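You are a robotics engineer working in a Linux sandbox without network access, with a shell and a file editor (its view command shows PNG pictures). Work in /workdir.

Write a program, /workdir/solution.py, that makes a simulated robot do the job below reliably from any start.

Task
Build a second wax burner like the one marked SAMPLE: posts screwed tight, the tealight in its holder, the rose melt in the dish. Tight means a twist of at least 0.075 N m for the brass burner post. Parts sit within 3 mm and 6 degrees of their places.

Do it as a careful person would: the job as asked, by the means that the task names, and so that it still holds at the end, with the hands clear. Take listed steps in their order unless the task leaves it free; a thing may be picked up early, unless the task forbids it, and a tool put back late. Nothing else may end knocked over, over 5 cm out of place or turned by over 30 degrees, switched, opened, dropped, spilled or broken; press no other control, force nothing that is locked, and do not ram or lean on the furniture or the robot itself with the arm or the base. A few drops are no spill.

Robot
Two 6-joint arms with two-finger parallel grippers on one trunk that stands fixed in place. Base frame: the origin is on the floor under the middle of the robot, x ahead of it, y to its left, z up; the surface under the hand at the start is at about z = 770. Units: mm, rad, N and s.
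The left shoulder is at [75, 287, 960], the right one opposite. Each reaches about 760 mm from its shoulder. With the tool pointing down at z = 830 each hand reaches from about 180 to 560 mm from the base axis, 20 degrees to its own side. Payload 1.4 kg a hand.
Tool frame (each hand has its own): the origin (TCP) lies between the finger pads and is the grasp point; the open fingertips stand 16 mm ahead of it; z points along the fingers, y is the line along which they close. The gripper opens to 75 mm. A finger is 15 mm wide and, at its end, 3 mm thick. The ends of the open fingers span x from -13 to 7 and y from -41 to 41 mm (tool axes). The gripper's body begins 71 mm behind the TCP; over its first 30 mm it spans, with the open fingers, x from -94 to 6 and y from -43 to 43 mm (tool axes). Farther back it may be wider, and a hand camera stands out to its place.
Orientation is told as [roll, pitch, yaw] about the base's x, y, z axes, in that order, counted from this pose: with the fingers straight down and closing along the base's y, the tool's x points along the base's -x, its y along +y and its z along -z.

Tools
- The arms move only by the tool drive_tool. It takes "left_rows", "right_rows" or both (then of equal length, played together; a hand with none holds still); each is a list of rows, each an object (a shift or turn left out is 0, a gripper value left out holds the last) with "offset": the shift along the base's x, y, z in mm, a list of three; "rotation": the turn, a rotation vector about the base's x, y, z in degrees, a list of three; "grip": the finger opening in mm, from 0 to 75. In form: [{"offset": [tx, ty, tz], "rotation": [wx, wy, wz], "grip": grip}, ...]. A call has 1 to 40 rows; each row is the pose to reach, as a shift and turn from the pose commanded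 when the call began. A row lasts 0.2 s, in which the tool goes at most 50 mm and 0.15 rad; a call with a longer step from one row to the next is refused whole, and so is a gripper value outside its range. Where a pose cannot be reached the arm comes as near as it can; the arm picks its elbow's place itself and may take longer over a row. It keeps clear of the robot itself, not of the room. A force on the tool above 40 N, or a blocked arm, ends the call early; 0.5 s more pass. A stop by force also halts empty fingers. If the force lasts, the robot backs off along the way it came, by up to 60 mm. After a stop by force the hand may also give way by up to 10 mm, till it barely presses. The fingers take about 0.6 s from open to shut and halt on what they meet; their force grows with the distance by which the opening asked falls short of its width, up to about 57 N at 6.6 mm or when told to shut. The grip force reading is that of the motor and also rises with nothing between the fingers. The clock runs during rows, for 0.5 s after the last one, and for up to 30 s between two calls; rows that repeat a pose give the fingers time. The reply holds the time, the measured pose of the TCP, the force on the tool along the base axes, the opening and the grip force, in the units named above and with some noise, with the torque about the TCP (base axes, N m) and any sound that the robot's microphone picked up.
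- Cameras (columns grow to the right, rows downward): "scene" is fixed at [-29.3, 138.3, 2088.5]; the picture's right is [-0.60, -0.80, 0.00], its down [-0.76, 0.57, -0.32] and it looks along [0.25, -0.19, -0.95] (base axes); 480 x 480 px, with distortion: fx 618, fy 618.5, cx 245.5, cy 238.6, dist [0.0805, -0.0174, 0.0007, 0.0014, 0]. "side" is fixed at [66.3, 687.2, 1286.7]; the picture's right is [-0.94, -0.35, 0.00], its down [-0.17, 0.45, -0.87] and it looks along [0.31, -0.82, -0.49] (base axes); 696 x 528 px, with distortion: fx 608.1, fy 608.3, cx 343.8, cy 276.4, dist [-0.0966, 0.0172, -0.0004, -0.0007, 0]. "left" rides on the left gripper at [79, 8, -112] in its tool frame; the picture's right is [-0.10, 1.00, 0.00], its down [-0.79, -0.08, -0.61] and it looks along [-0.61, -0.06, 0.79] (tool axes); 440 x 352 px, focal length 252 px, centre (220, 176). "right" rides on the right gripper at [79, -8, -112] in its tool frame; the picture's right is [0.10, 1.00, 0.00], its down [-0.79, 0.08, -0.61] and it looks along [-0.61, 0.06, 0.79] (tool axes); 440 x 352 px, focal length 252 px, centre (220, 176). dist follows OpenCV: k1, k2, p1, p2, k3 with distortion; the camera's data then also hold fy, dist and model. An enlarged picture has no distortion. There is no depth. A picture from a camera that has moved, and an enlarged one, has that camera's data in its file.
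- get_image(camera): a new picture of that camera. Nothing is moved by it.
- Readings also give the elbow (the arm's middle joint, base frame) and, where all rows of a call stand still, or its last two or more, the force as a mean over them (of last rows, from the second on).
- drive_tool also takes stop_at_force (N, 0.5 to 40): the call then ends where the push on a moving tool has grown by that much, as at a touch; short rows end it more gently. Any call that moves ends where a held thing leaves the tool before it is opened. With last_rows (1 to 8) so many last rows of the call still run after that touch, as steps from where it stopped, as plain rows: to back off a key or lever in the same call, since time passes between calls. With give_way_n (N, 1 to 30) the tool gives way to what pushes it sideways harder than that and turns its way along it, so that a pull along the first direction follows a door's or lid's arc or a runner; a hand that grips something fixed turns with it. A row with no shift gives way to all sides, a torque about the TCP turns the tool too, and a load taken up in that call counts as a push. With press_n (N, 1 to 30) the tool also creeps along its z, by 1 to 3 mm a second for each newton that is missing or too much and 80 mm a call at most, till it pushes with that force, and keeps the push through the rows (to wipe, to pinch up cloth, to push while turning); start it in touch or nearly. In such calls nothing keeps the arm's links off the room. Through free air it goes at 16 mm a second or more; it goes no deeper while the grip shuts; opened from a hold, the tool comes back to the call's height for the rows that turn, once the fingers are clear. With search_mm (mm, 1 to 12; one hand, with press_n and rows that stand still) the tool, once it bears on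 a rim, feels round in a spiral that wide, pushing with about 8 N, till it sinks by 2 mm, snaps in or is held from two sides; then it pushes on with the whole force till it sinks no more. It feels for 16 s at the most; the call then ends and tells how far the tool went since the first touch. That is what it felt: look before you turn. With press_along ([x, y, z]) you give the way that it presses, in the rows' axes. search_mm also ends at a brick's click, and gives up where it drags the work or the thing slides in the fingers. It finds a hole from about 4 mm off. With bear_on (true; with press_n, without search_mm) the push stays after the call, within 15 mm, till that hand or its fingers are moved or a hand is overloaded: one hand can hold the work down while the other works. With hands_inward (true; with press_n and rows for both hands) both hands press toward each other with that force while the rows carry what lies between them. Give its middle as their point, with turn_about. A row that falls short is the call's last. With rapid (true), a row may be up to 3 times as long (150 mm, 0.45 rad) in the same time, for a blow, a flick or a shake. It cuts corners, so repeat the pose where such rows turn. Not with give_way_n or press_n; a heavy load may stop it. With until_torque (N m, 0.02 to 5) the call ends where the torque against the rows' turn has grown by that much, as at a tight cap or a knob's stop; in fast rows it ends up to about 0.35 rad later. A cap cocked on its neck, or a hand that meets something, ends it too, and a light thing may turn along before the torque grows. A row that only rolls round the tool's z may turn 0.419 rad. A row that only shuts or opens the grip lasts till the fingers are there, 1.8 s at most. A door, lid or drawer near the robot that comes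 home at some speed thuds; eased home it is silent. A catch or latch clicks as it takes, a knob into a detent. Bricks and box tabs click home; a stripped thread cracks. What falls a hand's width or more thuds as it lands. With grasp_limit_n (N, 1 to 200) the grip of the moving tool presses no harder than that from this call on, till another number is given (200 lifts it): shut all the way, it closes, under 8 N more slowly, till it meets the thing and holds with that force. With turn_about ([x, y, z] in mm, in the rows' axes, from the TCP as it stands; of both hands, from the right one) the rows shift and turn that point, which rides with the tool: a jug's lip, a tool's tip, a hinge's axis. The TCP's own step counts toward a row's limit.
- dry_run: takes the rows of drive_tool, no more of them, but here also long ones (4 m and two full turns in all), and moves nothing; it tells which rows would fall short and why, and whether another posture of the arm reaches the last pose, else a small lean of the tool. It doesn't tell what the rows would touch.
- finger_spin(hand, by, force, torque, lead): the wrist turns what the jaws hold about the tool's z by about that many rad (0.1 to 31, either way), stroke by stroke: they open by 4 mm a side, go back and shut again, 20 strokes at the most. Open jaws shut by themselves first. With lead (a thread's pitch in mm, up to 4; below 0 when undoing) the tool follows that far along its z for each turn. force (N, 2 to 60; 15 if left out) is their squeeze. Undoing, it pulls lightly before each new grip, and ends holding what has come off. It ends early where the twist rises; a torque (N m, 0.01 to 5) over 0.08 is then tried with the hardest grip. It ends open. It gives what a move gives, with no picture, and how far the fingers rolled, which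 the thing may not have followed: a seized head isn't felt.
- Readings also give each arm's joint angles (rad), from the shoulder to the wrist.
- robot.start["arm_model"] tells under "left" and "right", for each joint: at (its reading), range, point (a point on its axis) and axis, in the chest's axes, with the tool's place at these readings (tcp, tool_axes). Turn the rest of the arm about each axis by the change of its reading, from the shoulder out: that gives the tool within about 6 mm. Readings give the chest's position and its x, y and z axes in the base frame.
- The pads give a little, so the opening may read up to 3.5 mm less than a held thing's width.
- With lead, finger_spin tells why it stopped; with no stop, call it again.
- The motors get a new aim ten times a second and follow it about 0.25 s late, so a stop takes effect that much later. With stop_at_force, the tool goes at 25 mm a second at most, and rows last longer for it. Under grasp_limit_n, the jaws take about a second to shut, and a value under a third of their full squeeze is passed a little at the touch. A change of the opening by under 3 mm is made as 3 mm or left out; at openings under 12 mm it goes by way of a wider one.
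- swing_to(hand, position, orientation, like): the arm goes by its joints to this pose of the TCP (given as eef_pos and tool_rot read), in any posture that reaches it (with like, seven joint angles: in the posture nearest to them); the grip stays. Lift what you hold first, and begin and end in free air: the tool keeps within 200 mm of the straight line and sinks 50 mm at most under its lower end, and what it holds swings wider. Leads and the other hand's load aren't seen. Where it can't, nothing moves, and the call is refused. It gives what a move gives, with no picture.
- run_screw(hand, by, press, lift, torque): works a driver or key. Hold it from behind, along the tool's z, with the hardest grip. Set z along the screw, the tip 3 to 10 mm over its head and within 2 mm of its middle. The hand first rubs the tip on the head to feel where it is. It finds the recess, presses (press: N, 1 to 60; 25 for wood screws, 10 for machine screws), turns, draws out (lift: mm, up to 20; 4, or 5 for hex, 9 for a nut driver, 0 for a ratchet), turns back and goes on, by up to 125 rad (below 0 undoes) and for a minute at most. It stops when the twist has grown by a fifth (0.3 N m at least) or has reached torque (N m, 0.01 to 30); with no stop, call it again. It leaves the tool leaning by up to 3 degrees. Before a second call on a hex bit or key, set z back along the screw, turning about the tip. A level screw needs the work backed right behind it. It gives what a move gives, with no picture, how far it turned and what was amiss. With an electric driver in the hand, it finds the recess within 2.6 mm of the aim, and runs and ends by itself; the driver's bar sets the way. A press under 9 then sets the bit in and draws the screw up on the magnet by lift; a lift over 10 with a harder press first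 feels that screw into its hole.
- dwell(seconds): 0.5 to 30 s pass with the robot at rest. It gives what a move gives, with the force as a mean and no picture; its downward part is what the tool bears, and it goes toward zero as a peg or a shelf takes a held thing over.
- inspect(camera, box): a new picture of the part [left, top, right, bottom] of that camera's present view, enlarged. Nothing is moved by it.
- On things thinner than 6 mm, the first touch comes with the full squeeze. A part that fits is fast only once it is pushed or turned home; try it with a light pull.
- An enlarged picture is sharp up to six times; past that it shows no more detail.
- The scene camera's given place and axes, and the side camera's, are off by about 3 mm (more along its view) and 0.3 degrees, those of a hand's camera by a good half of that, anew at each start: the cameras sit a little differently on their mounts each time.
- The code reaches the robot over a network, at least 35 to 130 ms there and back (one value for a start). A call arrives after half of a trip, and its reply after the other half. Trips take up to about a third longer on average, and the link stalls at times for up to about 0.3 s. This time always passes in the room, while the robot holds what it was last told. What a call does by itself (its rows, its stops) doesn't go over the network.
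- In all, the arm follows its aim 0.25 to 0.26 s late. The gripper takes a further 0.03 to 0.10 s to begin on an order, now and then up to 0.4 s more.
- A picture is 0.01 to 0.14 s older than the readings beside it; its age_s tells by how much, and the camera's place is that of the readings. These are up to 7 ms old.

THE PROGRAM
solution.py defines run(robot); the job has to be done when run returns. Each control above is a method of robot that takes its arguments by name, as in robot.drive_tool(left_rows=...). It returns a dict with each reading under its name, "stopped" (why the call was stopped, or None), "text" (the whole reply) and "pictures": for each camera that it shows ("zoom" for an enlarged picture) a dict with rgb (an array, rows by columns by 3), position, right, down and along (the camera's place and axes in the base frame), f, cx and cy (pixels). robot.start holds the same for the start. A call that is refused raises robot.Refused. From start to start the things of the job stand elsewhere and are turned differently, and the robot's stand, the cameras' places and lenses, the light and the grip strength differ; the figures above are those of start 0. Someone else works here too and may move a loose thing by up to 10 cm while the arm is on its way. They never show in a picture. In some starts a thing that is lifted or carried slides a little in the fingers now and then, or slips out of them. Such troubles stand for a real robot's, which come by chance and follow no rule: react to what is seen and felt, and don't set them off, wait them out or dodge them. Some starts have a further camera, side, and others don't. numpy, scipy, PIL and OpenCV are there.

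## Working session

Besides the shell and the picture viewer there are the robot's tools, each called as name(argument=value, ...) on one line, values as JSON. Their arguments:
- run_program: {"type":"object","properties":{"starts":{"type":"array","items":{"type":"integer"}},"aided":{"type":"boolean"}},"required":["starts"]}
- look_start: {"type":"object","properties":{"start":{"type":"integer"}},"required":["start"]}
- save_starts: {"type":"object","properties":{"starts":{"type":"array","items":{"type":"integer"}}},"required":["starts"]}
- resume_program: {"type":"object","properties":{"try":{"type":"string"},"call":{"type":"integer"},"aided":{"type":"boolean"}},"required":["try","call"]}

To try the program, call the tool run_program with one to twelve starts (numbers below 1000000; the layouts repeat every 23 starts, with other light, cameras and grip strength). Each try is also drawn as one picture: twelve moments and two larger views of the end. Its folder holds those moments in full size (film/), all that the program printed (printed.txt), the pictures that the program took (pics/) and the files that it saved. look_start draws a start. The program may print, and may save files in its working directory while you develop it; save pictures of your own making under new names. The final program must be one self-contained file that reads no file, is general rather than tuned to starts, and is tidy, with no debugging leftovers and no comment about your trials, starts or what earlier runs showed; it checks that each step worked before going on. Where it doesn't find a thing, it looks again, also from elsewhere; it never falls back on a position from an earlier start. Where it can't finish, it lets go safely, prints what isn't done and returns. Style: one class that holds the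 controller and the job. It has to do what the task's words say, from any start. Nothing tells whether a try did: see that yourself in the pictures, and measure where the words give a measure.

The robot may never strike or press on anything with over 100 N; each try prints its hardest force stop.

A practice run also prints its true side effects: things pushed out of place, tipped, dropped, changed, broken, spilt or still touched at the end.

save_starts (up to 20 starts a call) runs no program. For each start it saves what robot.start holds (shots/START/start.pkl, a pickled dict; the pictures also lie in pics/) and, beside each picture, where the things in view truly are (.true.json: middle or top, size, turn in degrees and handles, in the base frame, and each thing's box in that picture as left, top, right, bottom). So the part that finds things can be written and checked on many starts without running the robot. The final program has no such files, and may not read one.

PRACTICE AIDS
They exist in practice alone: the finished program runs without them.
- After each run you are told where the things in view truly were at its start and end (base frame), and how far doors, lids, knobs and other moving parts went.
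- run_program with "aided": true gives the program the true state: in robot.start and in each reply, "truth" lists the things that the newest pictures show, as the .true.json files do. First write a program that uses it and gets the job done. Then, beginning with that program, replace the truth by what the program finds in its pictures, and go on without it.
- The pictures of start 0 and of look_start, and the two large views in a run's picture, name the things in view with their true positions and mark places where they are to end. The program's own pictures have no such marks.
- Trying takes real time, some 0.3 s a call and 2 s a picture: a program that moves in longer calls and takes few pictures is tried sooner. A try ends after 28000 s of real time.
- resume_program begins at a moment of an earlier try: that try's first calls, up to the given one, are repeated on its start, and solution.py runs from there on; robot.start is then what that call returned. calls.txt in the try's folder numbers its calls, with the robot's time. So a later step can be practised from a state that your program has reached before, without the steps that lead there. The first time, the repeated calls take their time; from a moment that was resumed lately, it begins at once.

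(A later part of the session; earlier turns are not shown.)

run_program(starts=[1196,1197,1198,1199,1200,1201,1202,1203,1204,1205,1206,1207], aided=true)

```text
start 1196: the program ran to its end; ended at 1966 s after 886 calls; force stops 0; side effects: none; picture: runs/054_start1196/film.png
truly, at the start (base frame, mm): slate burner base middle [434.0, -13.0, 784.0], turned -1.0 degrees; tealight holder middle [306.0, -213.0, 777.0], turned 171.0 degrees; tealight middle [335.0, -394.0, 778.0], turned 141.0 degrees; wooden burner ring middle [435.0, -230.0, 776.0], turned -97.0 degrees; melting dish middle [304.0, 49.0, 782.0], turned -73.0 degrees; wax rose melt middle [361.0, 286.0, 787.0], turned -61.0 degrees; brass burner post middle [574.0, 99.0, 824.0], turned -99.0 degrees; brass burner post middle [565.0, 45.0, 824.0], turned -99.0 degrees; brass burner post middle [557.0, -9.0, 824.0], turned -99.0 degrees; sample wax burner middle [632.0, -230.0, 846.0], turned -90.0 degrees; post block middle [565.0, 45.0, 781.0], turned -99.0 degrees; small candle box middle [628.0, 320.0, 1147.0], turned -90.0 degrees; small candle box middle [618.0, 40.0, 1147.0], turned -92.0 degrees; small candle box middle [618.0, 230.0, 1147.0], turned -85.0 degrees; six-petal silicone mould middle [628.0, -400.0, 1119.0], turned 90.0 degrees; top hutch drawer middle [427.0, -300.0, 604.0], slid to 0.0 (shut 0.0, open 368.0)
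truly, at the end (base frame, mm): slate burner base middle [371.0, -53.0, 784.0], turned -54.0 degrees; tealight holder middle [371.0, -54.0, 793.0], turned 147.0 degrees; tealight middle [371.0, -54.0, 799.0], turned -163.0 degrees; wooden burner ring middle [371.0, -54.0, 881.0], turned -54.0 degrees; melting dish middle [371.0, -54.0, 887.0], turned -103.0 degrees; wax rose melt middle [372.0, -56.0, 896.0], turned -111.0 degrees; brass burner post middle [408.0, -27.0, 838.0], turned -142.0 degrees; brass burner post middle [329.0, -34.0, 838.0], turned -120.0 degrees; brass burner post middle [375.0, -99.0, 838.0], turned -66.0 degrees; measuring jug middle [415.0, -582.0, 830.0], turned 70.0 degrees; six-petal silicone mould middle [628.0, -400.0, 1119.0], turned 90.0 degrees; nine-petal silicone mould middle [628.0, -510.0, 1119.0], turned 120.0 degrees; small candle box middle [628.0, 320.0, 1147.0], turned -90.0 degrees; small candle box middle [618.0, 230.0, 1147.0], turned -85.0 degrees; top hutch drawer middle [427.0, -300.0, 604.0], slid to 0.0 (shut 0.0, open 368.0); sample wax burner middle [632.0, -230.0, 846.0], turned -90.0 degrees
truly, parts that move: top hutch drawer slides from 0 (shut) to 368 (open) mm: 0 at the start, 0 to 0 on the way, 0 at the end; middle hutch drawer slides from 0 (shut) to 368 (open) mm: 0 at the start, 0 to 0 on the way, 0 at the end; left hutch door turns from 0 (shut) to 108 (open) degrees: 0 at the start, 0 to 0 on the way, 0 at the end
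The wax burner is built.

start 1197: the program ran to its end; ended at 1986 s after 952 calls; force stops 0; side effects: none; picture: runs/054_start1197/film.png
truly, at the start (base frame, mm): slate burner base middle [470.0, 59.0, 784.0], turned 101.0 degrees; tealight holder middle [396.0, -128.0, 777.0], turned -20.0 degrees; tealight middle [553.0, -251.0, 778.0], turned 162.0 degrees; wooden burner ring middle [523.0, -111.0, 776.0], turned -88.0 degrees; melting dish middle [453.0, 200.0, 782.0], turned -64.0 degrees; wax rose melt middle [371.0, 374.0, 787.0], turned -64.0 degrees; brass burner post middle [618.0, 321.0, 824.0], turned -97.0 degrees; brass burner post middle [611.0, 266.0, 824.0], turned -97.0 degrees; brass burner post middle [604.0, 212.0, 824.0], turned -97.0 degrees; measuring jug middle [464.0, -483.0, 830.0], turned 70.0 degrees; post block middle [611.0, 266.0, 781.0], turned -97.0 degrees; small candle box middle [668.0, 330.0, 1147.0], turned -85.0 degrees; small candle box middle [678.0, 240.0, 1147.0], turned -95.0 degrees; small candle box middle [668.0, 140.0, 1147.0], turned -92.0 degrees; nine-petal silicone mould middle [678.0, -410.0, 1119.0], turned 120.0 degrees; four-petal silicone mould middle [678.0, -530.0, 1119.0], turned 150.0 degrees
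truly, at the end (base frame, mm): slate burner base middle [383.0, 52.0, 784.0], turned 48.0 degrees; tealight holder middle [383.0, 52.0, 793.0], turned -43.0 degrees; tealight middle [384.0, 51.0, 799.0], turned -36.0 degrees; wooden burner ring middle [382.0, 52.0, 881.0], turned -72.0 degrees; melting dish middle [382.0, 52.0, 887.0], turned -96.0 degrees; wax rose melt middle [383.0, 53.0, 896.0], turned -112.0 degrees; brass burner post middle [349.0, 83.0, 838.0], turned -143.0 degrees; brass burner post middle [427.0, 66.0, 838.0], turned 139.0 degrees; brass burner post middle [373.0, 7.0, 838.0], turned 59.0 degrees; measuring jug middle [464.0, -483.0, 830.0], turned 70.0 degrees; post block middle [600.0, 267.0, 781.0], turned -101.0 degrees; nine-petal silicone mould middle [678.0, -410.0, 1119.0], turned 120.0 degrees; small candle box middle [668.0, 330.0, 1147.0], turned -85.0 degrees; six-petal silicone mould middle [678.0, -300.0, 1119.0], turned 90.0 degrees; small candle box middle [678.0, 420.0, 1147.0], turned -90.0 degrees; four-petal silicone mould middle [678.0, -530.0, 1119.0], turned 150.0 degrees
truly, parts that move: top hutch drawer slides from 0 (shut) to 368 (open) mm: 0 at the start, 0 to 0 on the way, 0 at the end; middle hutch drawer slides from 0 (shut) to 368 (open) mm: 0 at the start, 0 to 0 on the way, 0 at the end; left hutch door turns from 0 (shut) to 108 (open) degrees: 0 at the start, 0 to 0 on the way, 0 at the end
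The wax burner is built.

start 1198: the program ran to its end; ended at 1539 s after 684 calls; force stops 0; side effects: none; picture: runs/054_start1198/film.png
truly, at the start (base frame, mm): slate burner base middle [528.0, -26.0, 784.0], turned -141.0 degrees; tealight holder middle [325.0, -178.0, 777.0], turned 79.0 degrees; tealight middle [323.0, -16.0, 778.0], turned -71.0 degrees; wooden burner ring middle [438.0, -205.0, 776.0], turned -80.0 degrees; melting dish middle [346.0, 99.0, 782.0], turned -103.0 degrees; wax rose melt middle [594.0, 184.0, 787.0], turned 70.0 degrees; brass burner post middle [436.0, 263.0, 824.0], turned -92.0 degrees; brass burner post middle [434.0, 208.0, 824.0], turned -92.0 degrees; brass burner post middle [433.0, 154.0, 824.0], turned -92.0 degrees; post block middle [434.0, 208.0, 781.0], turned -92.0 degrees; small candle box middle [618.0, 230.0, 1147.0], turned -85.0 degrees; small candle box middle [628.0, 320.0, 1147.0], turned -90.0 degrees; small candle box middle [628.0, 140.0, 1147.0], turned -95.0 degrees; small candle box middle [618.0, 40.0, 1147.0], turned -92.0 degrees
truly, at the end (base frame, mm): slate burner base middle [331.0, -30.0, 784.0], turned -154.0 degrees; tealight holder middle [332.0, -30.0, 793.0], turned 71.0 degrees; tealight middle [292.0, 102.0, 789.0], turned -101.0 degrees; wooden burner ring middle [438.0, -205.0, 776.0], turned -80.0 degrees; melting dish middle [346.0, 99.0, 782.0], turned -103.0 degrees; wax rose melt middle [594.0, 184.0, 787.0], turned 70.0 degrees; brass burner post middle [286.0, -27.0, 838.0], turned -112.0 degrees; brass burner post middle [357.0, 8.0, 838.0], turned -169.0 degrees; brass burner post middle [351.0, -71.0, 838.0], turned -61.0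 degrees; measuring jug middle [414.0, -583.0, 830.0], turned 70.0 degrees; post block middle [430.0, 208.0, 781.0], turned -91.0 degrees; small candle box middle [628.0, 320.0, 1147.0], turned -90.0 degrees; small candle box middle [618.0, 230.0, 1147.0], turned -85.0 degrees; top hutch drawer middle [427.0, -300.0, 604.0], slid to 0.0 (shut 0.0, open 368.0); sample wax burner middle [632.0, -230.0, 846.0], turned -90.0 degrees
truly, parts that move: top hutch drawer slides from 0 (shut) to 368 (open) mm: 0 at the start, 0 to 0 on the way, 0 at the end; left hutch door turns from 0 (shut) to 108 (open) degrees: 0 at the start, 0 to 0 on the way, 0 at the end; middle hutch drawer slides from 0 (shut) to 368 (open) mm: 0 at the start, 0 to 0 on the way, 0 at the end
Stopped: can't multiply sequence by non-int of type 'numpy.bool'. Not done: the tealight, the ring, the dish, the rose

start 1199: the program ran to its end; ended at 1771 s after 811 calls; force stops 0; side effects: none; picture: runs/054_start1199/film.png
truly, at the start (base frame, mm): slate burner base middle [405.0, 9.0, 784.0], turned 179.0 degrees; tealight holder middle [547.0, 82.0, 777.0], turned 133.0 degrees; tealight middle [339.0, -244.0, 778.0], turned 130.0 degrees; wooden burner ring middle [462.0, -147.0, 776.0], turned -90.0 degrees; melting dish middle [336.0, 205.0, 782.0], turned 60.0 degrees; wax rose melt middle [472.0, 370.0, 787.0], turned -90.0 degrees; brass burner post middle [446.0, 248.0, 824.0], turned -88.0 degrees; brass burner post middle [449.0, 193.0, 824.0], turned -88.0 degrees; brass burner post middle [451.0, 138.0, 824.0], turned -88.0 degrees; post block middle [449.0, 193.0, 781.0], turned -88.0 degrees; small candle box middle [618.0, 280.0, 1147.0], turned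 -85.0 degrees; small candle box middle [628.0, 190.0, 1147.0], turned -95.0 degrees; small candle box middle [618.0, 90.0, 1147.0], turned -92.0 degrees; small candle box middle [628.0, 370.0, 1147.0], turned -90.0 degrees; sample wax burner middle [632.0, -180.0, 846.0], turned -90.0 degrees; top hutch drawer middle [427.0, -250.0, 604.0], slid to 0.0 (shut 0.0, open 368.0)
truly, at the end (base frame, mm): slate burner base middle [341.0, 54.0, 784.0], turned 147.0 degrees; tealight holder middle [341.0, 54.0, 793.0], turned 119.0 degrees; tealight middle [342.0, 55.0, 799.0], turned -122.0 degrees; wooden burner ring middle [341.0, 55.0, 881.0], turned -93.0 degrees; melting dish middle [340.0, 56.0, 887.0], turned 15.0 degrees; wax rose melt middle [340.0, 55.0, 896.0], turned -144.0 degrees; brass burner post middle [387.0, 52.0, 838.0], turned 150.0 degrees; brass burner post middle [320.0, 95.0, 838.0], turned -146.0 degrees; brass burner post middle [316.0, 16.0, 838.0], turned -85.0 degrees; measuring jug middle [414.0, -533.0, 830.0], turned 70.0 degrees; post block middle [442.0, 191.0, 781.0], turned -86.0 degrees; six-petal silicone mould middle [628.0, -350.0, 1119.0], turned 90.0 degrees; small candle box middle [628.0, 370.0, 1147.0], turned -90.0 degrees; small candle box middle [618.0, 280.0, 1147.0], turned -85.0 degrees; top hutch drawer middle [427.0, -250.0, 604.0], slid to 0.0 (shut 0.0, open 368.0); small candle box middle [628.0, 190.0, 1147.0], turned -95.0 degrees
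truly, parts that move: top hutch drawer slides from 0 (shut) to 368 (open) mm: 0 at the start, 0 to 0 on the way, 0 at the end; left hutch door turns from 0 (shut) to 108 (open) degrees: 0 at the start, 0 to 0 on the way, 0 at the end; middle hutch drawer slides from 0 (shut) to 368 (open) mm: 0 at the start, 0 to 0 on the way, 0 at the end
The wax burner is built.

start 1200: the program ran to its end; ended at 1857 s after 908 calls; force stops 0; side effects: none; picture: runs/054_start1200/film.png
truly, at the start (base frame, mm): slate burner base middle [497.0, 5.0, 784.0], turned 65.0 degrees; tealight holder middle [367.0, 73.0, 777.0], turned 89.0 degrees; tealight middle [367.0, -3.0, 778.0], turned 142.0 degrees; wooden burner ring middle [442.0, -246.0, 776.0], turned 65.0 degrees; melting dish middle [371.0, 165.0, 782.0], turned -179.0 degrees; wax rose melt middle [285.0, 173.0, 787.0], turned -94.0 degrees; brass burner post middle [541.0, 291.0, 824.0], turned -123.0 degrees; brass burner post middle [511.0, 245.0, 824.0], turned -123.0 degrees; brass burner post middle [481.0, 199.0, 824.0], turned -123.0 degrees; post block middle [511.0, 245.0, 781.0], turned -123.0 degrees; small candle box middle [618.0, 280.0, 1147.0], turned -85.0 degrees; small candle box middle [628.0, 190.0, 1147.0], turned -95.0 degrees; small candle box middle [618.0, 90.0, 1147.0], turned -92.0 degrees; small candle box middle [628.0, 370.0, 1147.0], turned -90.0 degrees; sample wax burner middle [632.0, -180.0, 846.0], turned -90.0 degrees
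truly, at the end (base frame, mm): slate burner base middle [337.0, -18.0, 784.0], turned 21.0 degrees; tealight holder middle [338.0, -17.0, 793.0], turned 9.0 degrees; tealight middle [338.0, -17.0, 799.0], turned 92.0 degrees; wooden burner ring middle [337.0, -18.0, 881.0], turned 141.0 degrees; melting dish middle [337.0, -19.0, 887.0], turned 95.0 degrees; wax rose melt middle [337.0, -18.0, 896.0], turned -113.0 degrees; brass burner post middle [308.0, -53.0, 838.0], turned -98.0 degrees; brass burner post middle [321.0, 25.0, 838.0], turned 150.0 degrees; brass burner post middle [383.0, -25.0, 838.0], turned 126.0 degrees; measuring jug middle [415.0, -532.0, 830.0], turned 70.0 degrees; post block middle [501.0, 245.0, 781.0], turned -124.0 degrees; six-petal silicone mould middle [628.0, -350.0, 1119.0], turned 90.0 degrees; nine-petal silicone mould middle [628.0, -460.0, 1119.0], turned 120.0 degrees; small candle box middle [628.0, 370.0, 1147.0], turned -90.0 degrees; small candle box middle [618.0, 280.0, 1147.0], turned -85.0 degrees; top hutch drawer middle [427.0, -250.0, 604.0], slid to 0.0 (shut 0.0, open 368.0)
truly, parts that move: top hutch drawer slides from 0 (shut) to 368 (open) mm: 0 at the start, 0 to 0 on the way, 0 at the end; left hutch door turns from 0 (shut) to 108 (open) degrees: 0 at the start, 0 to 0 on the way, 0 at the end; middle hutch drawer slides from 0 (shut) to 368 (open) mm: 0 at the start, 0 to 0 on the way, 0 at the end
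The wax burner is built.

start 1201: the program ran to its end; ended at 1814 s after 866 calls; force stops 0; side effects: none; picture: runs/054_start1201/film.png
truly, at the start (base frame, mm): slate burner base middle [448.0, 0.0, 784.0], turned 91.0 degrees; tealight holder middle [517.0, -399.0, 777.0], turned 27.0 degrees; tealight middle [538.0, -142.0, 778.0], turned 43.0 degrees; wooden burner ring middle [411.0, -234.0, 776.0], turned -76.0 degrees; melting dish middle [579.0, 120.0, 782.0], turned -54.0 degrees; wax rose melt middle [699.0, 149.0, 787.0], turned 44.0 degrees; brass burner post middle [440.0, 264.0, 824.0], turned -99.0 degrees; brass burner post middle [432.0, 210.0, 824.0], turned -99.0 degrees; brass burner post middle [423.0, 156.0, 824.0], turned -99.0 degrees; measuring jug middle [465.0, -582.0, 830.0], turned 70.0 degrees; post block middle [432.0, 210.0, 781.0], turned -99.0 degrees; six-petal silicone mould middle [678.0, -400.0, 1119.0], turned 90.0 degrees; nine-petal silicone mould middle [678.0, -510.0, 1119.0], turned 120.0 degrees
truly, at the end (base frame, mm): slate burner base middle [368.0, -46.0, 784.0], turned 89.0 degrees; tealight holder middle [368.0, -46.0, 793.0], turned 65.0 degrees; tealight middle [368.0, -46.0, 799.0], turned -164.0 degrees; wooden burner ring middle [367.0, -47.0, 881.0], turned -31.0 degrees; melting dish middle [368.0, -48.0, 887.0], turned -89.0 degrees; wax rose melt middle [367.0, -46.0, 896.0], turned 27.0 degrees; brass burner post middle [322.0, -46.0, 838.0], turned -114.0 degrees; brass burner post middle [390.0, -86.0, 838.0], turned -79.0 degrees; brass burner post middle [391.0, -7.0, 838.0], turned -160.0 degrees; measuring jug middle [465.0, -582.0, 830.0], turned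 70.0 degrees; post block middle [425.0, 208.0, 781.0], turned -98.0 degrees; six-petal silicone mould middle [678.0, -400.0, 1119.0], turned 90.0 degrees; nine-petal silicone mould middle [678.0, -510.0, 1119.0], turned 120.0 degrees; top hutch drawer middle [477.0, -300.0, 604.0], slid to 0.0 (shut 0.0, open 368.0); small candle box middle [678.0, 320.0, 1147.0], turned -90.0 degrees
truly, parts that move: top hutch drawer slides from 0 (shut) to 368 (open) mm: 0 at the start, 0 to 0 on the way, 0 at the end; left hutch door turns from 0 (shut) to 108 (open) degrees: 0 at the start, 0 to 0 on the way, 0 at the end; middle hutch drawer slides from 0 (shut) to 368 (open) mm: 0 at the start, 0 to 0 on the way, 0 at the end
The wax burner is built.

start 1202: the program ran to its end; ended at 2084 s after 1007 calls; force stops 0; side effects: none; picture: runs/054_start1202/film.png
truly, at the start (base frame, mm): slate burner base middle [446.0, 17.0, 784.0], turned -114.0 degrees; tealight holder middle [407.0, -330.0, 777.0], turned -146.0 degrees; tealight middle [331.0, -119.0, 778.0], turned 130.0 degrees; wooden burner ring middle [455.0, -199.0, 776.0], turned -83.0 degrees; melting dish middle [306.0, 176.0, 782.0], turned 90.0 degrees; wax rose melt middle [547.0, 321.0, 787.0], turned -77.0 degrees; brass burner post middle [422.0, 283.0, 824.0], turned -79.0 degrees; brass burner post middle [432.0, 228.0, 824.0], turned -79.0 degrees; brass burner post middle [443.0, 174.0, 824.0], turned -79.0 degrees; post block middle [432.0, 228.0, 781.0], turned -79.0 degrees; small candle box middle [618.0, 90.0, 1147.0], turned -92.0 degrees; sample wax burner middle [632.0, -180.0, 846.0], turned -90.0 degrees; small candle box middle [628.0, 190.0, 1147.0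], turned -95.0 degrees
truly, at the end (base frame, mm): slate burner base middle [367.0, 31.0, 784.0], turned -150.0 degrees; tealight holder middle [368.0, 31.0, 793.0], turned -122.0 degrees; tealight middle [368.0, 32.0, 799.0], turned -159.0 degrees; wooden burner ring middle [367.0, 31.0, 881.0], turned -30.0 degrees; melting dish middle [367.0, 32.0, 887.0], turned 90.0 degrees; wax rose melt middle [367.0, 31.0, 896.0], turned -118.0 degrees; brass burner post middle [390.0, 71.0, 838.0], turned -136.0 degrees; brass burner post middle [321.0, 31.0, 838.0], turned -35.0 degrees; brass burner post middle [391.0, -9.0, 838.0], turned -52.0 degrees; measuring jug middle [414.0, -533.0, 830.0], turned 70.0 degrees; post block middle [426.0, 228.0, 781.0], turned -79.0 degrees; six-petal silicone mould middle [628.0, -350.0, 1119.0], turned 90.0 degrees; nine-petal silicone mould middle [628.0, -460.0, 1119.0], turned 120.0 degrees; small candle box middle [628.0, 370.0, 1147.0], turned -90.0 degrees; small candle box middle [618.0, 280.0, 1147.0], turned -85.0 degrees; four-petal silicone mould middle [628.0, -580.0, 1119.0], turned 150.0 degrees
truly, parts that move: top hutch drawer slides from 0 (shut) to 368 (open) mm: 0 at the start, 0 to 0 on the way, 0 at the end; left hutch door turns from 0 (shut) to 108 (open) degrees: 0 at the start, 0 to 0 on the way, 0 at the end; middle hutch drawer slides from 0 (shut) to 368 (open) mm: 0 at the start, 0 to 0 on the way, 0 at the end
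The wax burner is built.

start 1203: the program ran to its end; ended at 1831 s after 908 calls; force stops 0; side effects: none; picture: runs/054_start1203/film.png
truly, at the start (base frame, mm): slate burner base middle [480.0, 51.0, 784.0], turned 120.0 degrees; tealight holder middle [310.0, -96.0, 777.0], turned -5.0 degrees; tealight middle [355.0, -219.0, 778.0], turned 91.0 degrees; wooden burner ring middle [465.0, -155.0, 776.0], turned -101.0 degrees; melting dish middle [337.0, 78.0, 782.0], turned -88.0 degrees; wax rose melt middle [433.0, 419.0, 787.0], turned -27.0 degrees; brass burner post middle [415.0, 313.0, 824.0], turned -69.0 degrees; brass burner post middle [434.0, 262.0, 824.0], turned -69.0 degrees; brass burner post middle [454.0, 210.0, 824.0], turned -69.0 degrees; post block middle [434.0, 262.0, 781.0], turned -69.0 degrees; sample wax burner middle [632.0, -130.0, 846.0], turned -90.0 degrees; small candle box middle [618.0, 140.0, 1147.0], turned -92.0 degrees; small candle box middle [628.0, 420.0, 1147.0], turned -90.0 degrees; small candle box middle [618.0, 330.0, 1147.0], turned -85.0 degrees
truly, at the end (base frame, mm): slate burner base middle [358.0, 49.0, 784.0], turned 31.0 degrees; tealight holder middle [358.0, 49.0, 793.0], turned -64.0 degrees; tealight middle [357.0, 49.0, 799.0], turned 89.0 degrees; wooden burner ring middle [357.0, 49.0, 881.0], turned -89.0 degrees; melting dish middle [358.0, 49.0, 887.0], turned -112.0 degrees; wax rose melt middle [358.0, 49.0, 896.0], turned -88.0 degrees; brass burner post middle [404.0, 50.0, 838.0], turned 152.0 degrees; brass burner post middle [335.0, 89.0, 838.0], turned -123.0 degrees; brass burner post middle [335.0, 9.0, 838.0], turned -88.0 degrees; measuring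 jug middle [415.0, -482.0, 830.0], turned 70.0 degrees; post block middle [426.0, 259.0, 781.0], turned -70.0 degrees; small candle box middle [618.0, 330.0, 1147.0], turned -85.0 degrees; six-petal silicone mould middle [628.0, -300.0, 1119.0], turned 90.0 degrees; small candle box middle [628.0, 420.0, 1147.0], turned -90.0 degrees; small candle box middle [628.0, 240.0, 1147.0], turned -95.0 degrees
truly, parts that move: top hutch drawer slides from 0 (shut) to 368 (open) mm: 0 at the start, 0 to 0 on the way, 0 at the end; left hutch door turns from 0 (shut) to 108 (open) degrees: 0 at the start, 0 to 0 on the way, 0 at the end; middle hutch drawer slides from 0 (shut) to 368 (open) mm: 0 at the start, 0 to 0 on the way, 0 at the end
The wax burner is built.

start 1204: the program ran to its end; ended at 1784 s after 789 calls; force stops 0; side effects: none; picture: runs/054_start1204/film.png
truly, at the start (base frame, mm): slate burner base middle [412.0, -28.0, 784.0], turned -88.0 degrees; tealight holder middle [284.0, -23.0, 777.0], turned -58.0 degrees; tealight middle [319.0, -313.0, 778.0], turned -120.0 degrees; wooden burner ring middle [404.0, -193.0, 776.0], turned -85.0 degrees; melting dish middle [561.0, -73.0, 782.0], turned 59.0 degrees; wax rose melt middle [443.0, 163.0, 787.0], turned 131.0 degrees; brass burner post middle [581.0, 198.0, 824.0], turned -117.0 degrees; brass burner post middle [556.0, 150.0, 824.0], turned -117.0 degrees; brass burner post middle [531.0, 101.0, 824.0], turned -117.0 degrees; small candle box middle [618.0, 40.0, 1147.0], turned -92.0 degrees; sample wax burner middle [632.0, -230.0, 846.0], turned -90.0 degrees; small candle box middle [628.0, 320.0, 1147.0], turned -90.0 degrees; post block middle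 [556.0, 150.0, 781.0], turned -117.0 degrees; small candle box middle [618.0, 230.0, 1147.0], turned -85.0 degrees; top hutch drawer middle [427.0, -300.0, 604.0], slid to 0.0 (shut 0.0, open 368.0); six-petal silicone mould middle [628.0, -400.0, 1119.0], turned 90.0 degrees
truly, at the end (base frame, mm): slate burner base middle [361.0, 103.0, 784.0], turned -121.0 degrees; tealight holder middle [362.0, 104.0, 793.0], turned -88.0 degrees; tealight middle [362.0, 104.0, 799.0], turned -34.0 degrees; wooden burner ring middle [361.0, 103.0, 881.0], turned -1.0 degrees; melting dish middle [360.0, 103.0, 887.0], turned 50.0 degrees; wax rose melt middle [443.0, 163.0, 787.0], turned 131.0 degrees; brass burner post middle [321.0, 81.0, 838.0], turned -79.0 degrees; brass burner post middle [362.0, 149.0, 838.0], turned -149.0 degrees; brass burner post middle [401.0, 80.0, 838.0], turned -44.0 degrees; measuring jug middle [415.0, -582.0, 830.0], turned 70.0 degrees; six-petal silicone mould middle [628.0, -400.0, 1119.0], turned 90.0 degrees; small candle box middle [628.0, 320.0, 1147.0], turned -90.0 degrees; top hutch drawer middle [427.0, -300.0, 604.0], slid to 0.0 (shut 0.0, open 368.0); post block middle [545.0, 151.0, 781.0], turned -119.0 degrees; small candle box middle [618.0, 230.0, 1147.0], turned -85.0 degrees; sample wax burner middle [632.0, -230.0, 846.0], turned -90.0 degrees
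truly, parts that move: top hutch drawer slides from 0 (shut) to 368 (open) mm: 0 at the start, 0 to 0 on the way, 0 at the end; left hutch door turns from 0 (shut) to 108 (open) degrees: 0 at the start, 0 to 0 on the way, 0 at the end; middle hutch drawer slides from 0 (shut) to 368 (open) mm: 0 at the start, 0 to 0 on the way, 0 at the end
Stopped: can't multiply sequence by non-int of type 'numpy.bool'. Not done: the rose

start 1205: the program ran to its end; ended at 848 s after 374 calls; force stops 0; side effects: none; picture: runs/054_start1205/film.png
truly, at the start (base frame, mm): slate burner base middle [421.0, -89.0, 784.0], turned -97.0 degrees; tealight holder middle [458.0, -203.0, 777.0], turned 98.0 degrees; tealight middle [564.0, -108.0, 778.0], turned -16.0 degrees; wooden burner ring middle [437.0, -359.0, 776.0], turned -42.0 degrees; melting dish middle [452.0, 56.0, 782.0], turned 31.0 degrees; wax rose melt middle [300.0, 66.0, 787.0], turned -120.0 degrees; brass burner post middle [555.0, 108.0, 824.0], turned -82.0 degrees; brass burner post middle [563.0, 54.0, 824.0], turned -82.0 degrees; brass burner post middle [571.0, -1.0, 824.0], turned -82.0 degrees; post block middle [563.0, 54.0, 781.0], turned -82.0 degrees; small candle box middle [618.0, 180.0, 1147.0], turned -85.0 degrees; small candle box middle [628.0, 90.0, 1147.0], turned -95.0 degrees; small candle box middle [618.0, -10.0, 1147.0], turned -92.0 degrees; small candle box middle [628.0, 270.0, 1147.0], turned -90.0 degrees; sample wax burner middle [632.0, -280.0, 846.0], turned -90.0 degrees
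truly, at the end (base frame, mm): slate burner base middle [359.0, -103.0, 784.0], turned -102.0 degrees; tealight holder middle [358.0, -102.0, 793.0], turned 121.0 degrees; tealight middle [564.0, -108.0, 778.0], turned -16.0 degrees; wooden burner ring middle [437.0, -359.0, 776.0], turned -42.0 degrees; melting dish middle [452.0, 56.0, 782.0], turned 31.0 degrees; wax rose melt middle [300.0, 66.0, 787.0], turned -120.0 degrees; brass burner post middle [564.0, 74.0, 799.0], turned 34.0 degrees; brass burner post middle [557.0, 54.0, 824.0], turned -81.0 degrees; brass burner post middle [404.0, -112.0, 838.0], turned 12.0 degrees; measuring jug middle [415.0, -632.0, 830.0], turned 70.0 degrees; six-petal silicone mould middle [628.0, -450.0, 1119.0], turned 90.0 degrees; top hutch drawer middle [427.0, -350.0, 604.0], slid to 0.0 (shut 0.0, open 368.0); small candle box middle [628.0, 270.0, 1147.0], turned -90.0 degrees; sample wax burner middle [632.0, -280.0, 846.0], turned -90.0 degrees; small candle box middle [618.0, 180.0, 1147.0], turned -85.0 degrees
truly, parts that move: top hutch drawer slides from 0 (shut) to 368 (open) mm: 0 at the start, 0 to 0 on the way, 0 at the end; middle hutch drawer slides from 0 (shut) to 368 (open) mm: 0 at the start, 0 to 0 on the way, 0 at the end
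Stopped: can't multiply sequence by non-int of type 'numpy.bool'. Not done: post 2, post 3, the tealight, the ring, the dish, the rose

start 1206: the program ran to its end; ended at 1666 s after 782 calls; force stops 0; side effects: none; picture: runs/054_start1206/film.png
truly, at the start (base frame, mm): slate burner base middle [421.0, -38.0, 784.0], turned -100.0 degrees; tealight holder middle [501.0, 97.0, 777.0], turned 66.0 degrees; tealight middle [391.0, -188.0, 778.0], turned -8.0 degrees; wooden burner ring middle [517.0, -235.0, 776.0], turned -86.0 degrees; melting dish middle [409.0, 98.0, 782.0], turned -87.0 degrees; wax rose melt middle [393.0, 225.0, 787.0], turned 138.0 degrees; brass burner post middle [662.0, 182.0, 824.0], turned -116.0 degrees; brass burner post middle [638.0, 132.0, 824.0], turned -116.0 degrees; brass burner post middle [614.0, 83.0, 824.0], turned -116.0 degrees; post block middle [638.0, 132.0, 781.0], turned -116.0 degrees; small candle box middle [668.0, 230.0, 1147.0], turned -85.0 degrees; small candle box middle [678.0, 140.0, 1147.0], turned -95.0 degrees; small candle box middle [668.0, 40.0, 1147.0], turned -92.0 degrees
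truly, at the end (base frame, mm): slate burner base middle [383.0, -54.0, 784.0], turned -126.0 degrees; tealight holder middle [383.0, -54.0, 793.0], turned 14.0 degrees; tealight middle [383.0, -54.0, 799.0], turned 52.0 degrees; wooden burner ring middle [383.0, -55.0, 881.0], turned -126.0 degrees; melting dish middle [384.0, -55.0, 887.0], turned -94.0 degrees; wax rose melt middle [382.0, -54.0, 896.0], turned 103.0 degrees; brass burner post middle [341.0, -73.0, 838.0], turned -130.0 degrees; brass burner post middle [387.0, -9.0, 838.0], turned 169.0 degrees; brass burner post middle [420.0, -81.0, 838.0], turned -50.0 degrees; measuring jug middle [464.0, -583.0, 830.0], turned 70.0 degrees; six-petal silicone mould middle [678.0, -400.0, 1119.0], turned 90.0 degrees; top hutch drawer middle [477.0, -300.0, 604.0], slid to 0.0 (shut 0.0, open 368.0); small candle box middle [678.0, 320.0, 1147.0], turned -90.0 degrees
truly, parts that move: top hutch drawer slides from 0 (shut) to 368 (open) mm: 0 at the start, 0 to 0 on the way, 0 at the end; left hutch door turns from 0 (shut) to 108 (open) degrees: 0 at the start, 0 to 0 on the way, 0 at the end; middle hutch drawer slides from 0 (shut) to 368 (open) mm: 0 at the start, 0 to 0 on the way, 0 at the end
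The wax burner is built.

start 1207: the program ran to its end; ended at 1994 s after 994 calls; force stops 0; side effects: none; picture: runs/054_start1207/film.png
truly, at the start (base frame, mm): slate burner base middle [416.0, -45.0, 784.0], turned -85.0 degrees; tealight holder middle [561.0, -99.0, 777.0], turned -124.0 degrees; tealight middle [349.0, -153.0, 778.0], turned -81.0 degrees; wooden burner ring middle [440.0, -261.0, 776.0], turned -90.0 degrees; melting dish middle [301.0, 86.0, 782.0], turned 176.0 degrees; wax rose melt middle [327.0, 189.0, 787.0], turned 72.0 degrees; brass burner post middle [483.0, 207.0, 824.0], turned -95.0 degrees; brass burner post middle [477.0, 152.0, 824.0], turned -95.0 degrees; brass burner post middle [472.0, 97.0, 824.0], turned -95.0 degrees; post block middle [477.0, 152.0, 781.0], turned -95.0 degrees; small candle box middle [618.0, 230.0, 1147.0], turned -85.0 degrees; small candle box middle [628.0, 140.0, 1147.0], turned -95.0 degrees; small candle box middle [618.0, 40.0, 1147.0], turned -92.0 degrees; sample wax burner middle [632.0, -230.0, 846.0], turned -90.0 degrees; six-petal silicone mould middle [628.0, -400.0, 1119.0], turned 90.0 degrees; top hutch drawer middle [427.0, -300.0, 604.0], slid to 0.0 (shut 0.0, open 368.0)
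truly, at the end (base frame, mm): slate burner base middle [362.0, -4.0, 784.0], turned -87.0 degrees; tealight holder middle [362.0, -4.0, 793.0], turned -153.0 degrees; tealight middle [362.0, -3.0, 799.0], turned 67.0 degrees; wooden burner ring middle [362.0, -4.0, 881.0], turned -87.0 degrees; melting dish middle [361.0, -4.0, 887.0], turned 171.0 degrees; wax rose melt middle [360.0, -4.0, 896.0], turned 45.0 degrees; brass burner post middle [341.0, -45.0, 838.0], turned -44.0 degrees; brass burner post middle [337.0, 34.0, 838.0], turned -150.0 degrees; brass burner post middle [408.0, -2.0, 838.0], turned 113.0 degrees; measuring jug middle [415.0, -582.0, 830.0], turned 70.0 degrees; post block middle [447.0, 134.0, 781.0], turned -92.0 degrees; six-petal silicone mould middle [628.0, -400.0, 1119.0], turned 90.0 degrees; nine-petal silicone mould middle [628.0, -510.0, 1119.0], turned 120.0 degrees; small candle box middle [628.0, 320.0, 1147.0], turned -90.0 degrees; top hutch drawer middle [427.0, -300.0, 604.0], slid to 0.0 (shut 0.0, open 368.0); small candle box middle [618.0, 230.0, 1147.0], turned -85.0 degrees
truly, parts that move: top hutch drawer slides from 0 (shut) to 368 (open) mm: 0 at the start, 0 to 0 on the way, 0 at the end; middle hutch drawer slides from 0 (shut) to 368 (open) mm: 0 at the start, 0 to 0 on the way, 0 at the end; left hutch door turns from 0 (shut) to 108 (open) degrees: 0 at the start, 0 to 0 on the way, 0 at the end
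The wax burner is built.
```

```bash
cd /workdir/dev; for r in ../runs/054_*; do echo $r; ./lg $r | grep -E '!!!|DROP|fallen [0-9]|set_aside' | cut -c1-150; done
```

```text
../runs/054_start1196
DROP holder row 6 [ 349. -113. 832.]
146 !!! go Trouble(the right arm was stopped: the held thing left the tool)
 fallen 157 (array([ 326.9, -144.2, 787.9]), array([-0.19, -0.66, 0.72]), array([-2.5, 1.1, 0.9]))
422 !!! put Trouble(the post 3 does not go into its place)
../runs/054_start1197
DROP post row 2 [579. 173. 831.]
202 !!! go Trouble(the left arm was stopped: the held thing left the tool)
209 !!! settle Trouble(the left hand is held up by something)
213 !!! settle Trouble(the left hand is held up by something)
 fallen 225 False
 fallen 232 False
 fallen 238 (array([ 443. , -170.1, 778.4]), array([-0.64, 0.77, -0.01]), array([ 0.5, -2.1, 0.1]))
238 459s set_aside post 1 seat:base 
726 1632s set_aside tealight seat:holder 
../runs/054_start1198
69 123s set_aside tealight 
DROP tealight row 8 [315. 68. 848.]
672 !!! go Trouble(the left arm was stopped: the held thing left the tool)
 fallen 683 (array([299.4, 100.6, 789.8]), array([-0.98, 0.19, -0. ]), array([-0.4, 0.1, 0.8]))
683 1518s set_aside tealight seat:holder 
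683 !!! reach Traceback (most recent call last):
../runs/054_start1199
DROP ring row 9 [421. -78. 860.]
643 !!! go Trouble(the right arm was stopped: the held thing left the tool)
../runs/054_start1200
78 130s set_aside tealight 
DROP dish row 10 [350. 62. 919.]
815 !!! go Trouble(the left arm was stopped: the held thing left the tool)
../runs/054_start1201
637 1447s set_aside tealight seat:holder 
797 1712s set_aside rose seat:dish 
DROP rose row 11 [544. 45. 812.]
816 !!! go Trouble(the left arm was stopped: the held thing left the tool)
../runs/054_start1202
DROP post row 10 [363. 137. 810.]
507 !!! go Trouble(the left arm was stopped: the held thing left the tool)
 fallen 516 (array([370.5, 173.5, 774.7]), array([-0.43, -0.9 , -0. ]), array([ 2.8, 0.2, -3.3]))
516 1124s set_aside post 2 seat:base 
557 !!! put Trouble(the post 2 does not go into its place)
 fallen 565 (array([483.9, 38.8, 773.6]), array([-0.06, 1. , 0.07]), array([ 1. , -1.4, -1. ]))
565 1237s set_aside post 2 seat:base 
812 !!! reach Trouble(the ring is not where it was)
 fallen 825 False
../runs/054_start1203
77 127s set_aside dish 
657 1448s set_aside tealight seat:holder 
DROP tealight row 5 [ 336. -134. 794.]
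676 !!! go Trouble(the right arm was stopped: the held thing left the tool)
685 1497s set_aside tealight seat:holder 
../runs/054_start1204
577 1391s set_aside tealight seat:holder 
737 !!! reach Trouble(the rose is not where it was)
 fallen 753 False
 fallen 755 False
 fallen 763 False
 fallen 765 False
 fallen 767 False
 fallen 771 False
 fallen 780 False
 fallen 788 (array([457.6, 153.9, 781.9]), array([-0.82, 0.57, -0.06]), array([ 0.7, 0.6, -6. ]))
788 1751s set_aside rose seat:dish 
788 !!! reach Traceback (most recent call last):
../runs/054_start1205
DROP post row 3 [518. 137. 828.]
330 !!! go Trouble(the left arm was stopped: the held thing left the tool)
 fallen 340 False
 fallen 346 False
 fallen 353 False
 fallen 355 False
 fallen 362 False
 fallen 366 False
 fallen 373 (array([536.6, 112.7, 799.3]), array([ 0.55, -0.84, 0. ]), array([-1.1, -1.5, 0.3]))
373 814s set_aside post 3 seat:base 
373 !!! reach Traceback (most recent call last):
../runs/054_start1206
DROP dish row 4 [389. 71. 870.]
695 !!! go Trouble(the left arm was stopped: the held thing left the tool)
../runs/054_start1207
75 126s set_aside tealight 
205 !!! install Trouble(the holder does not sit right)
 fallen 213 (array([370.4, -28.2, 789.7]), array([-0.1 , 0.07, 0.99]), array([-0.3, -0.6, 0.7]))
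283 !!! go Trouble(the left arm was stopped: stopped in row 9 (left hand): the held thing left the tool; the commanded pose is now the measured one)
 fallen 292 (array([479.2, 190.2, 774.3]), array([0.01, 0.01, 1. ]), array([ 0.6, 2.7, -1.7]))
DROP tealight row 9 [372. -99. 875.]
783 !!! go Trouble(the right arm was stopped: the held thing left the tool)
884 !!! go Trouble(the left arm was stopped: stopped in row 7 (left hand): the held thing left the tool; the commanded pose is now the measured one)
```

```bash
cd /workdir/dev; ./lg ../runs/054_start1204 | sed -n '/install dish/,$p' | tail -42 | cut -c1-140; cat pk2.py pk3.py; PYTHONPATH=.:$PYTHONPATH python3 pk3.py 054_start1204:730-760
```

```text
737 1665s search 
 . 742 l rose Mz -0.02 0.93 0.93 1.00 [ 0.4 1.5 -0. ] 0.0
 . 744 l rose Mz 0.03 None None None
 . 745 l rose Mz 0.03 None None None
 . 748 l rose Mz 0.0 0.83 0.89 1.00 [ 0.8 0.3 -0.1] 0.0
 . 750 l rose Mz 0.02 None None None
 . 751 l rose Mz 0.02 None None None
753 1694s spot_fallen rose
 fallen 753 False
755 1697s spot_fallen rose
 fallen 755 False
 . 758 l rose Mz 0.01 0.95 0.95 1.00 [0.3 0.7 0.1] -0.0
 . 760 l rose Mz -0.05 None None None
 . 761 l rose Mz -0.05 None None None
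763 1709s spot_fallen rose
 fallen 763 False
765 1713s spot_fallen rose
 fallen 765 False
767 1717s spot_fallen rose
 fallen 767 False
771 1724s spot_fallen rose
 fallen 771 False
 . 774 r rose Mz 0.01 None None None
 . 775 r rose Mz 0.01 None None None
775 1727s spot_fallen rose
 fallen 780 False
783 1743s spot_fallen rose
 fallen 788 (array([457.6, 153.9, 781.9]), array([-0.82, 0.57, -0.06]), array([ 0.7, 0.6, -6. ]))
788 1751s install rose
788 1751s set_aside rose seat:dish 
788 1751s pick rose seat:dish
788 !!! reach Traceback (most recent call last):
 File "solution.py", line 2138, in g
 try: r=f(*a,**k)
 ~^^^^^^^^
 File "solution.py", line 1638, in reach
 self.lost += [part] * self.is_askew(part)
 ~~~~~~~^~~~~~~~~~~~~~~~~~~~~
TypeError: cant multiply sequence by non-int of type numpy.bool

PRINT Stopped: cant multiply sequence by non-int of type numpy.bool. Not done: the rose
END 1783.7
from data import *
ims=[]; lab=[]
for a in sys.argv[1:]:
    run,cs=a.split(':'); L=shots(run)
    for c in map(int,cs.split(',')):
        e=shot(L,c); j,v=replay(e); tag=e['tag']; s=e.get('seen'); things=[]
        if 'things' in e: things=[(SHAPES[k],f) for k,f in e['things']]
        elif tag.startswith('held'): things=[(SHAPES[tag[5:]],v.tool@e['guess'])]
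        elif tag: things=[(j.looks_of(j.parts[tag]) if tag in j.parts else SHAPES[tag],s.pose if s else e['guess'])]
        if 'seat' in e: things.append((SHAPES[e['seat'][0].split()[0]],e['seat'][1]))
        ims.append(cv2.resize(draw(v,things,1),(440,352))); lab.append(f"{run[-3:]} {c} {tag} {'%.2f'%s.score if s else ''}")
show(ims,min(3,len(ims)),1.,lab)
from data import *
ims=[]; lab=[]
for a in sys.argv[1:]:
    run,cs=a.split(':'); L=shots(run)
    for c in cs.split(','):
        lo,hi=map(int,(c+'-'+c).split('-')[:2])
        for e in L:
            if lo<=e['call']<=hi: ims.append(cv2.resize(e['pic']['rgb'][:,:,::-1],(440,352))); lab.append(f"{run[-3:]} {e['call']}")
show(ims,min(4,len(ims)),.8,lab)
```

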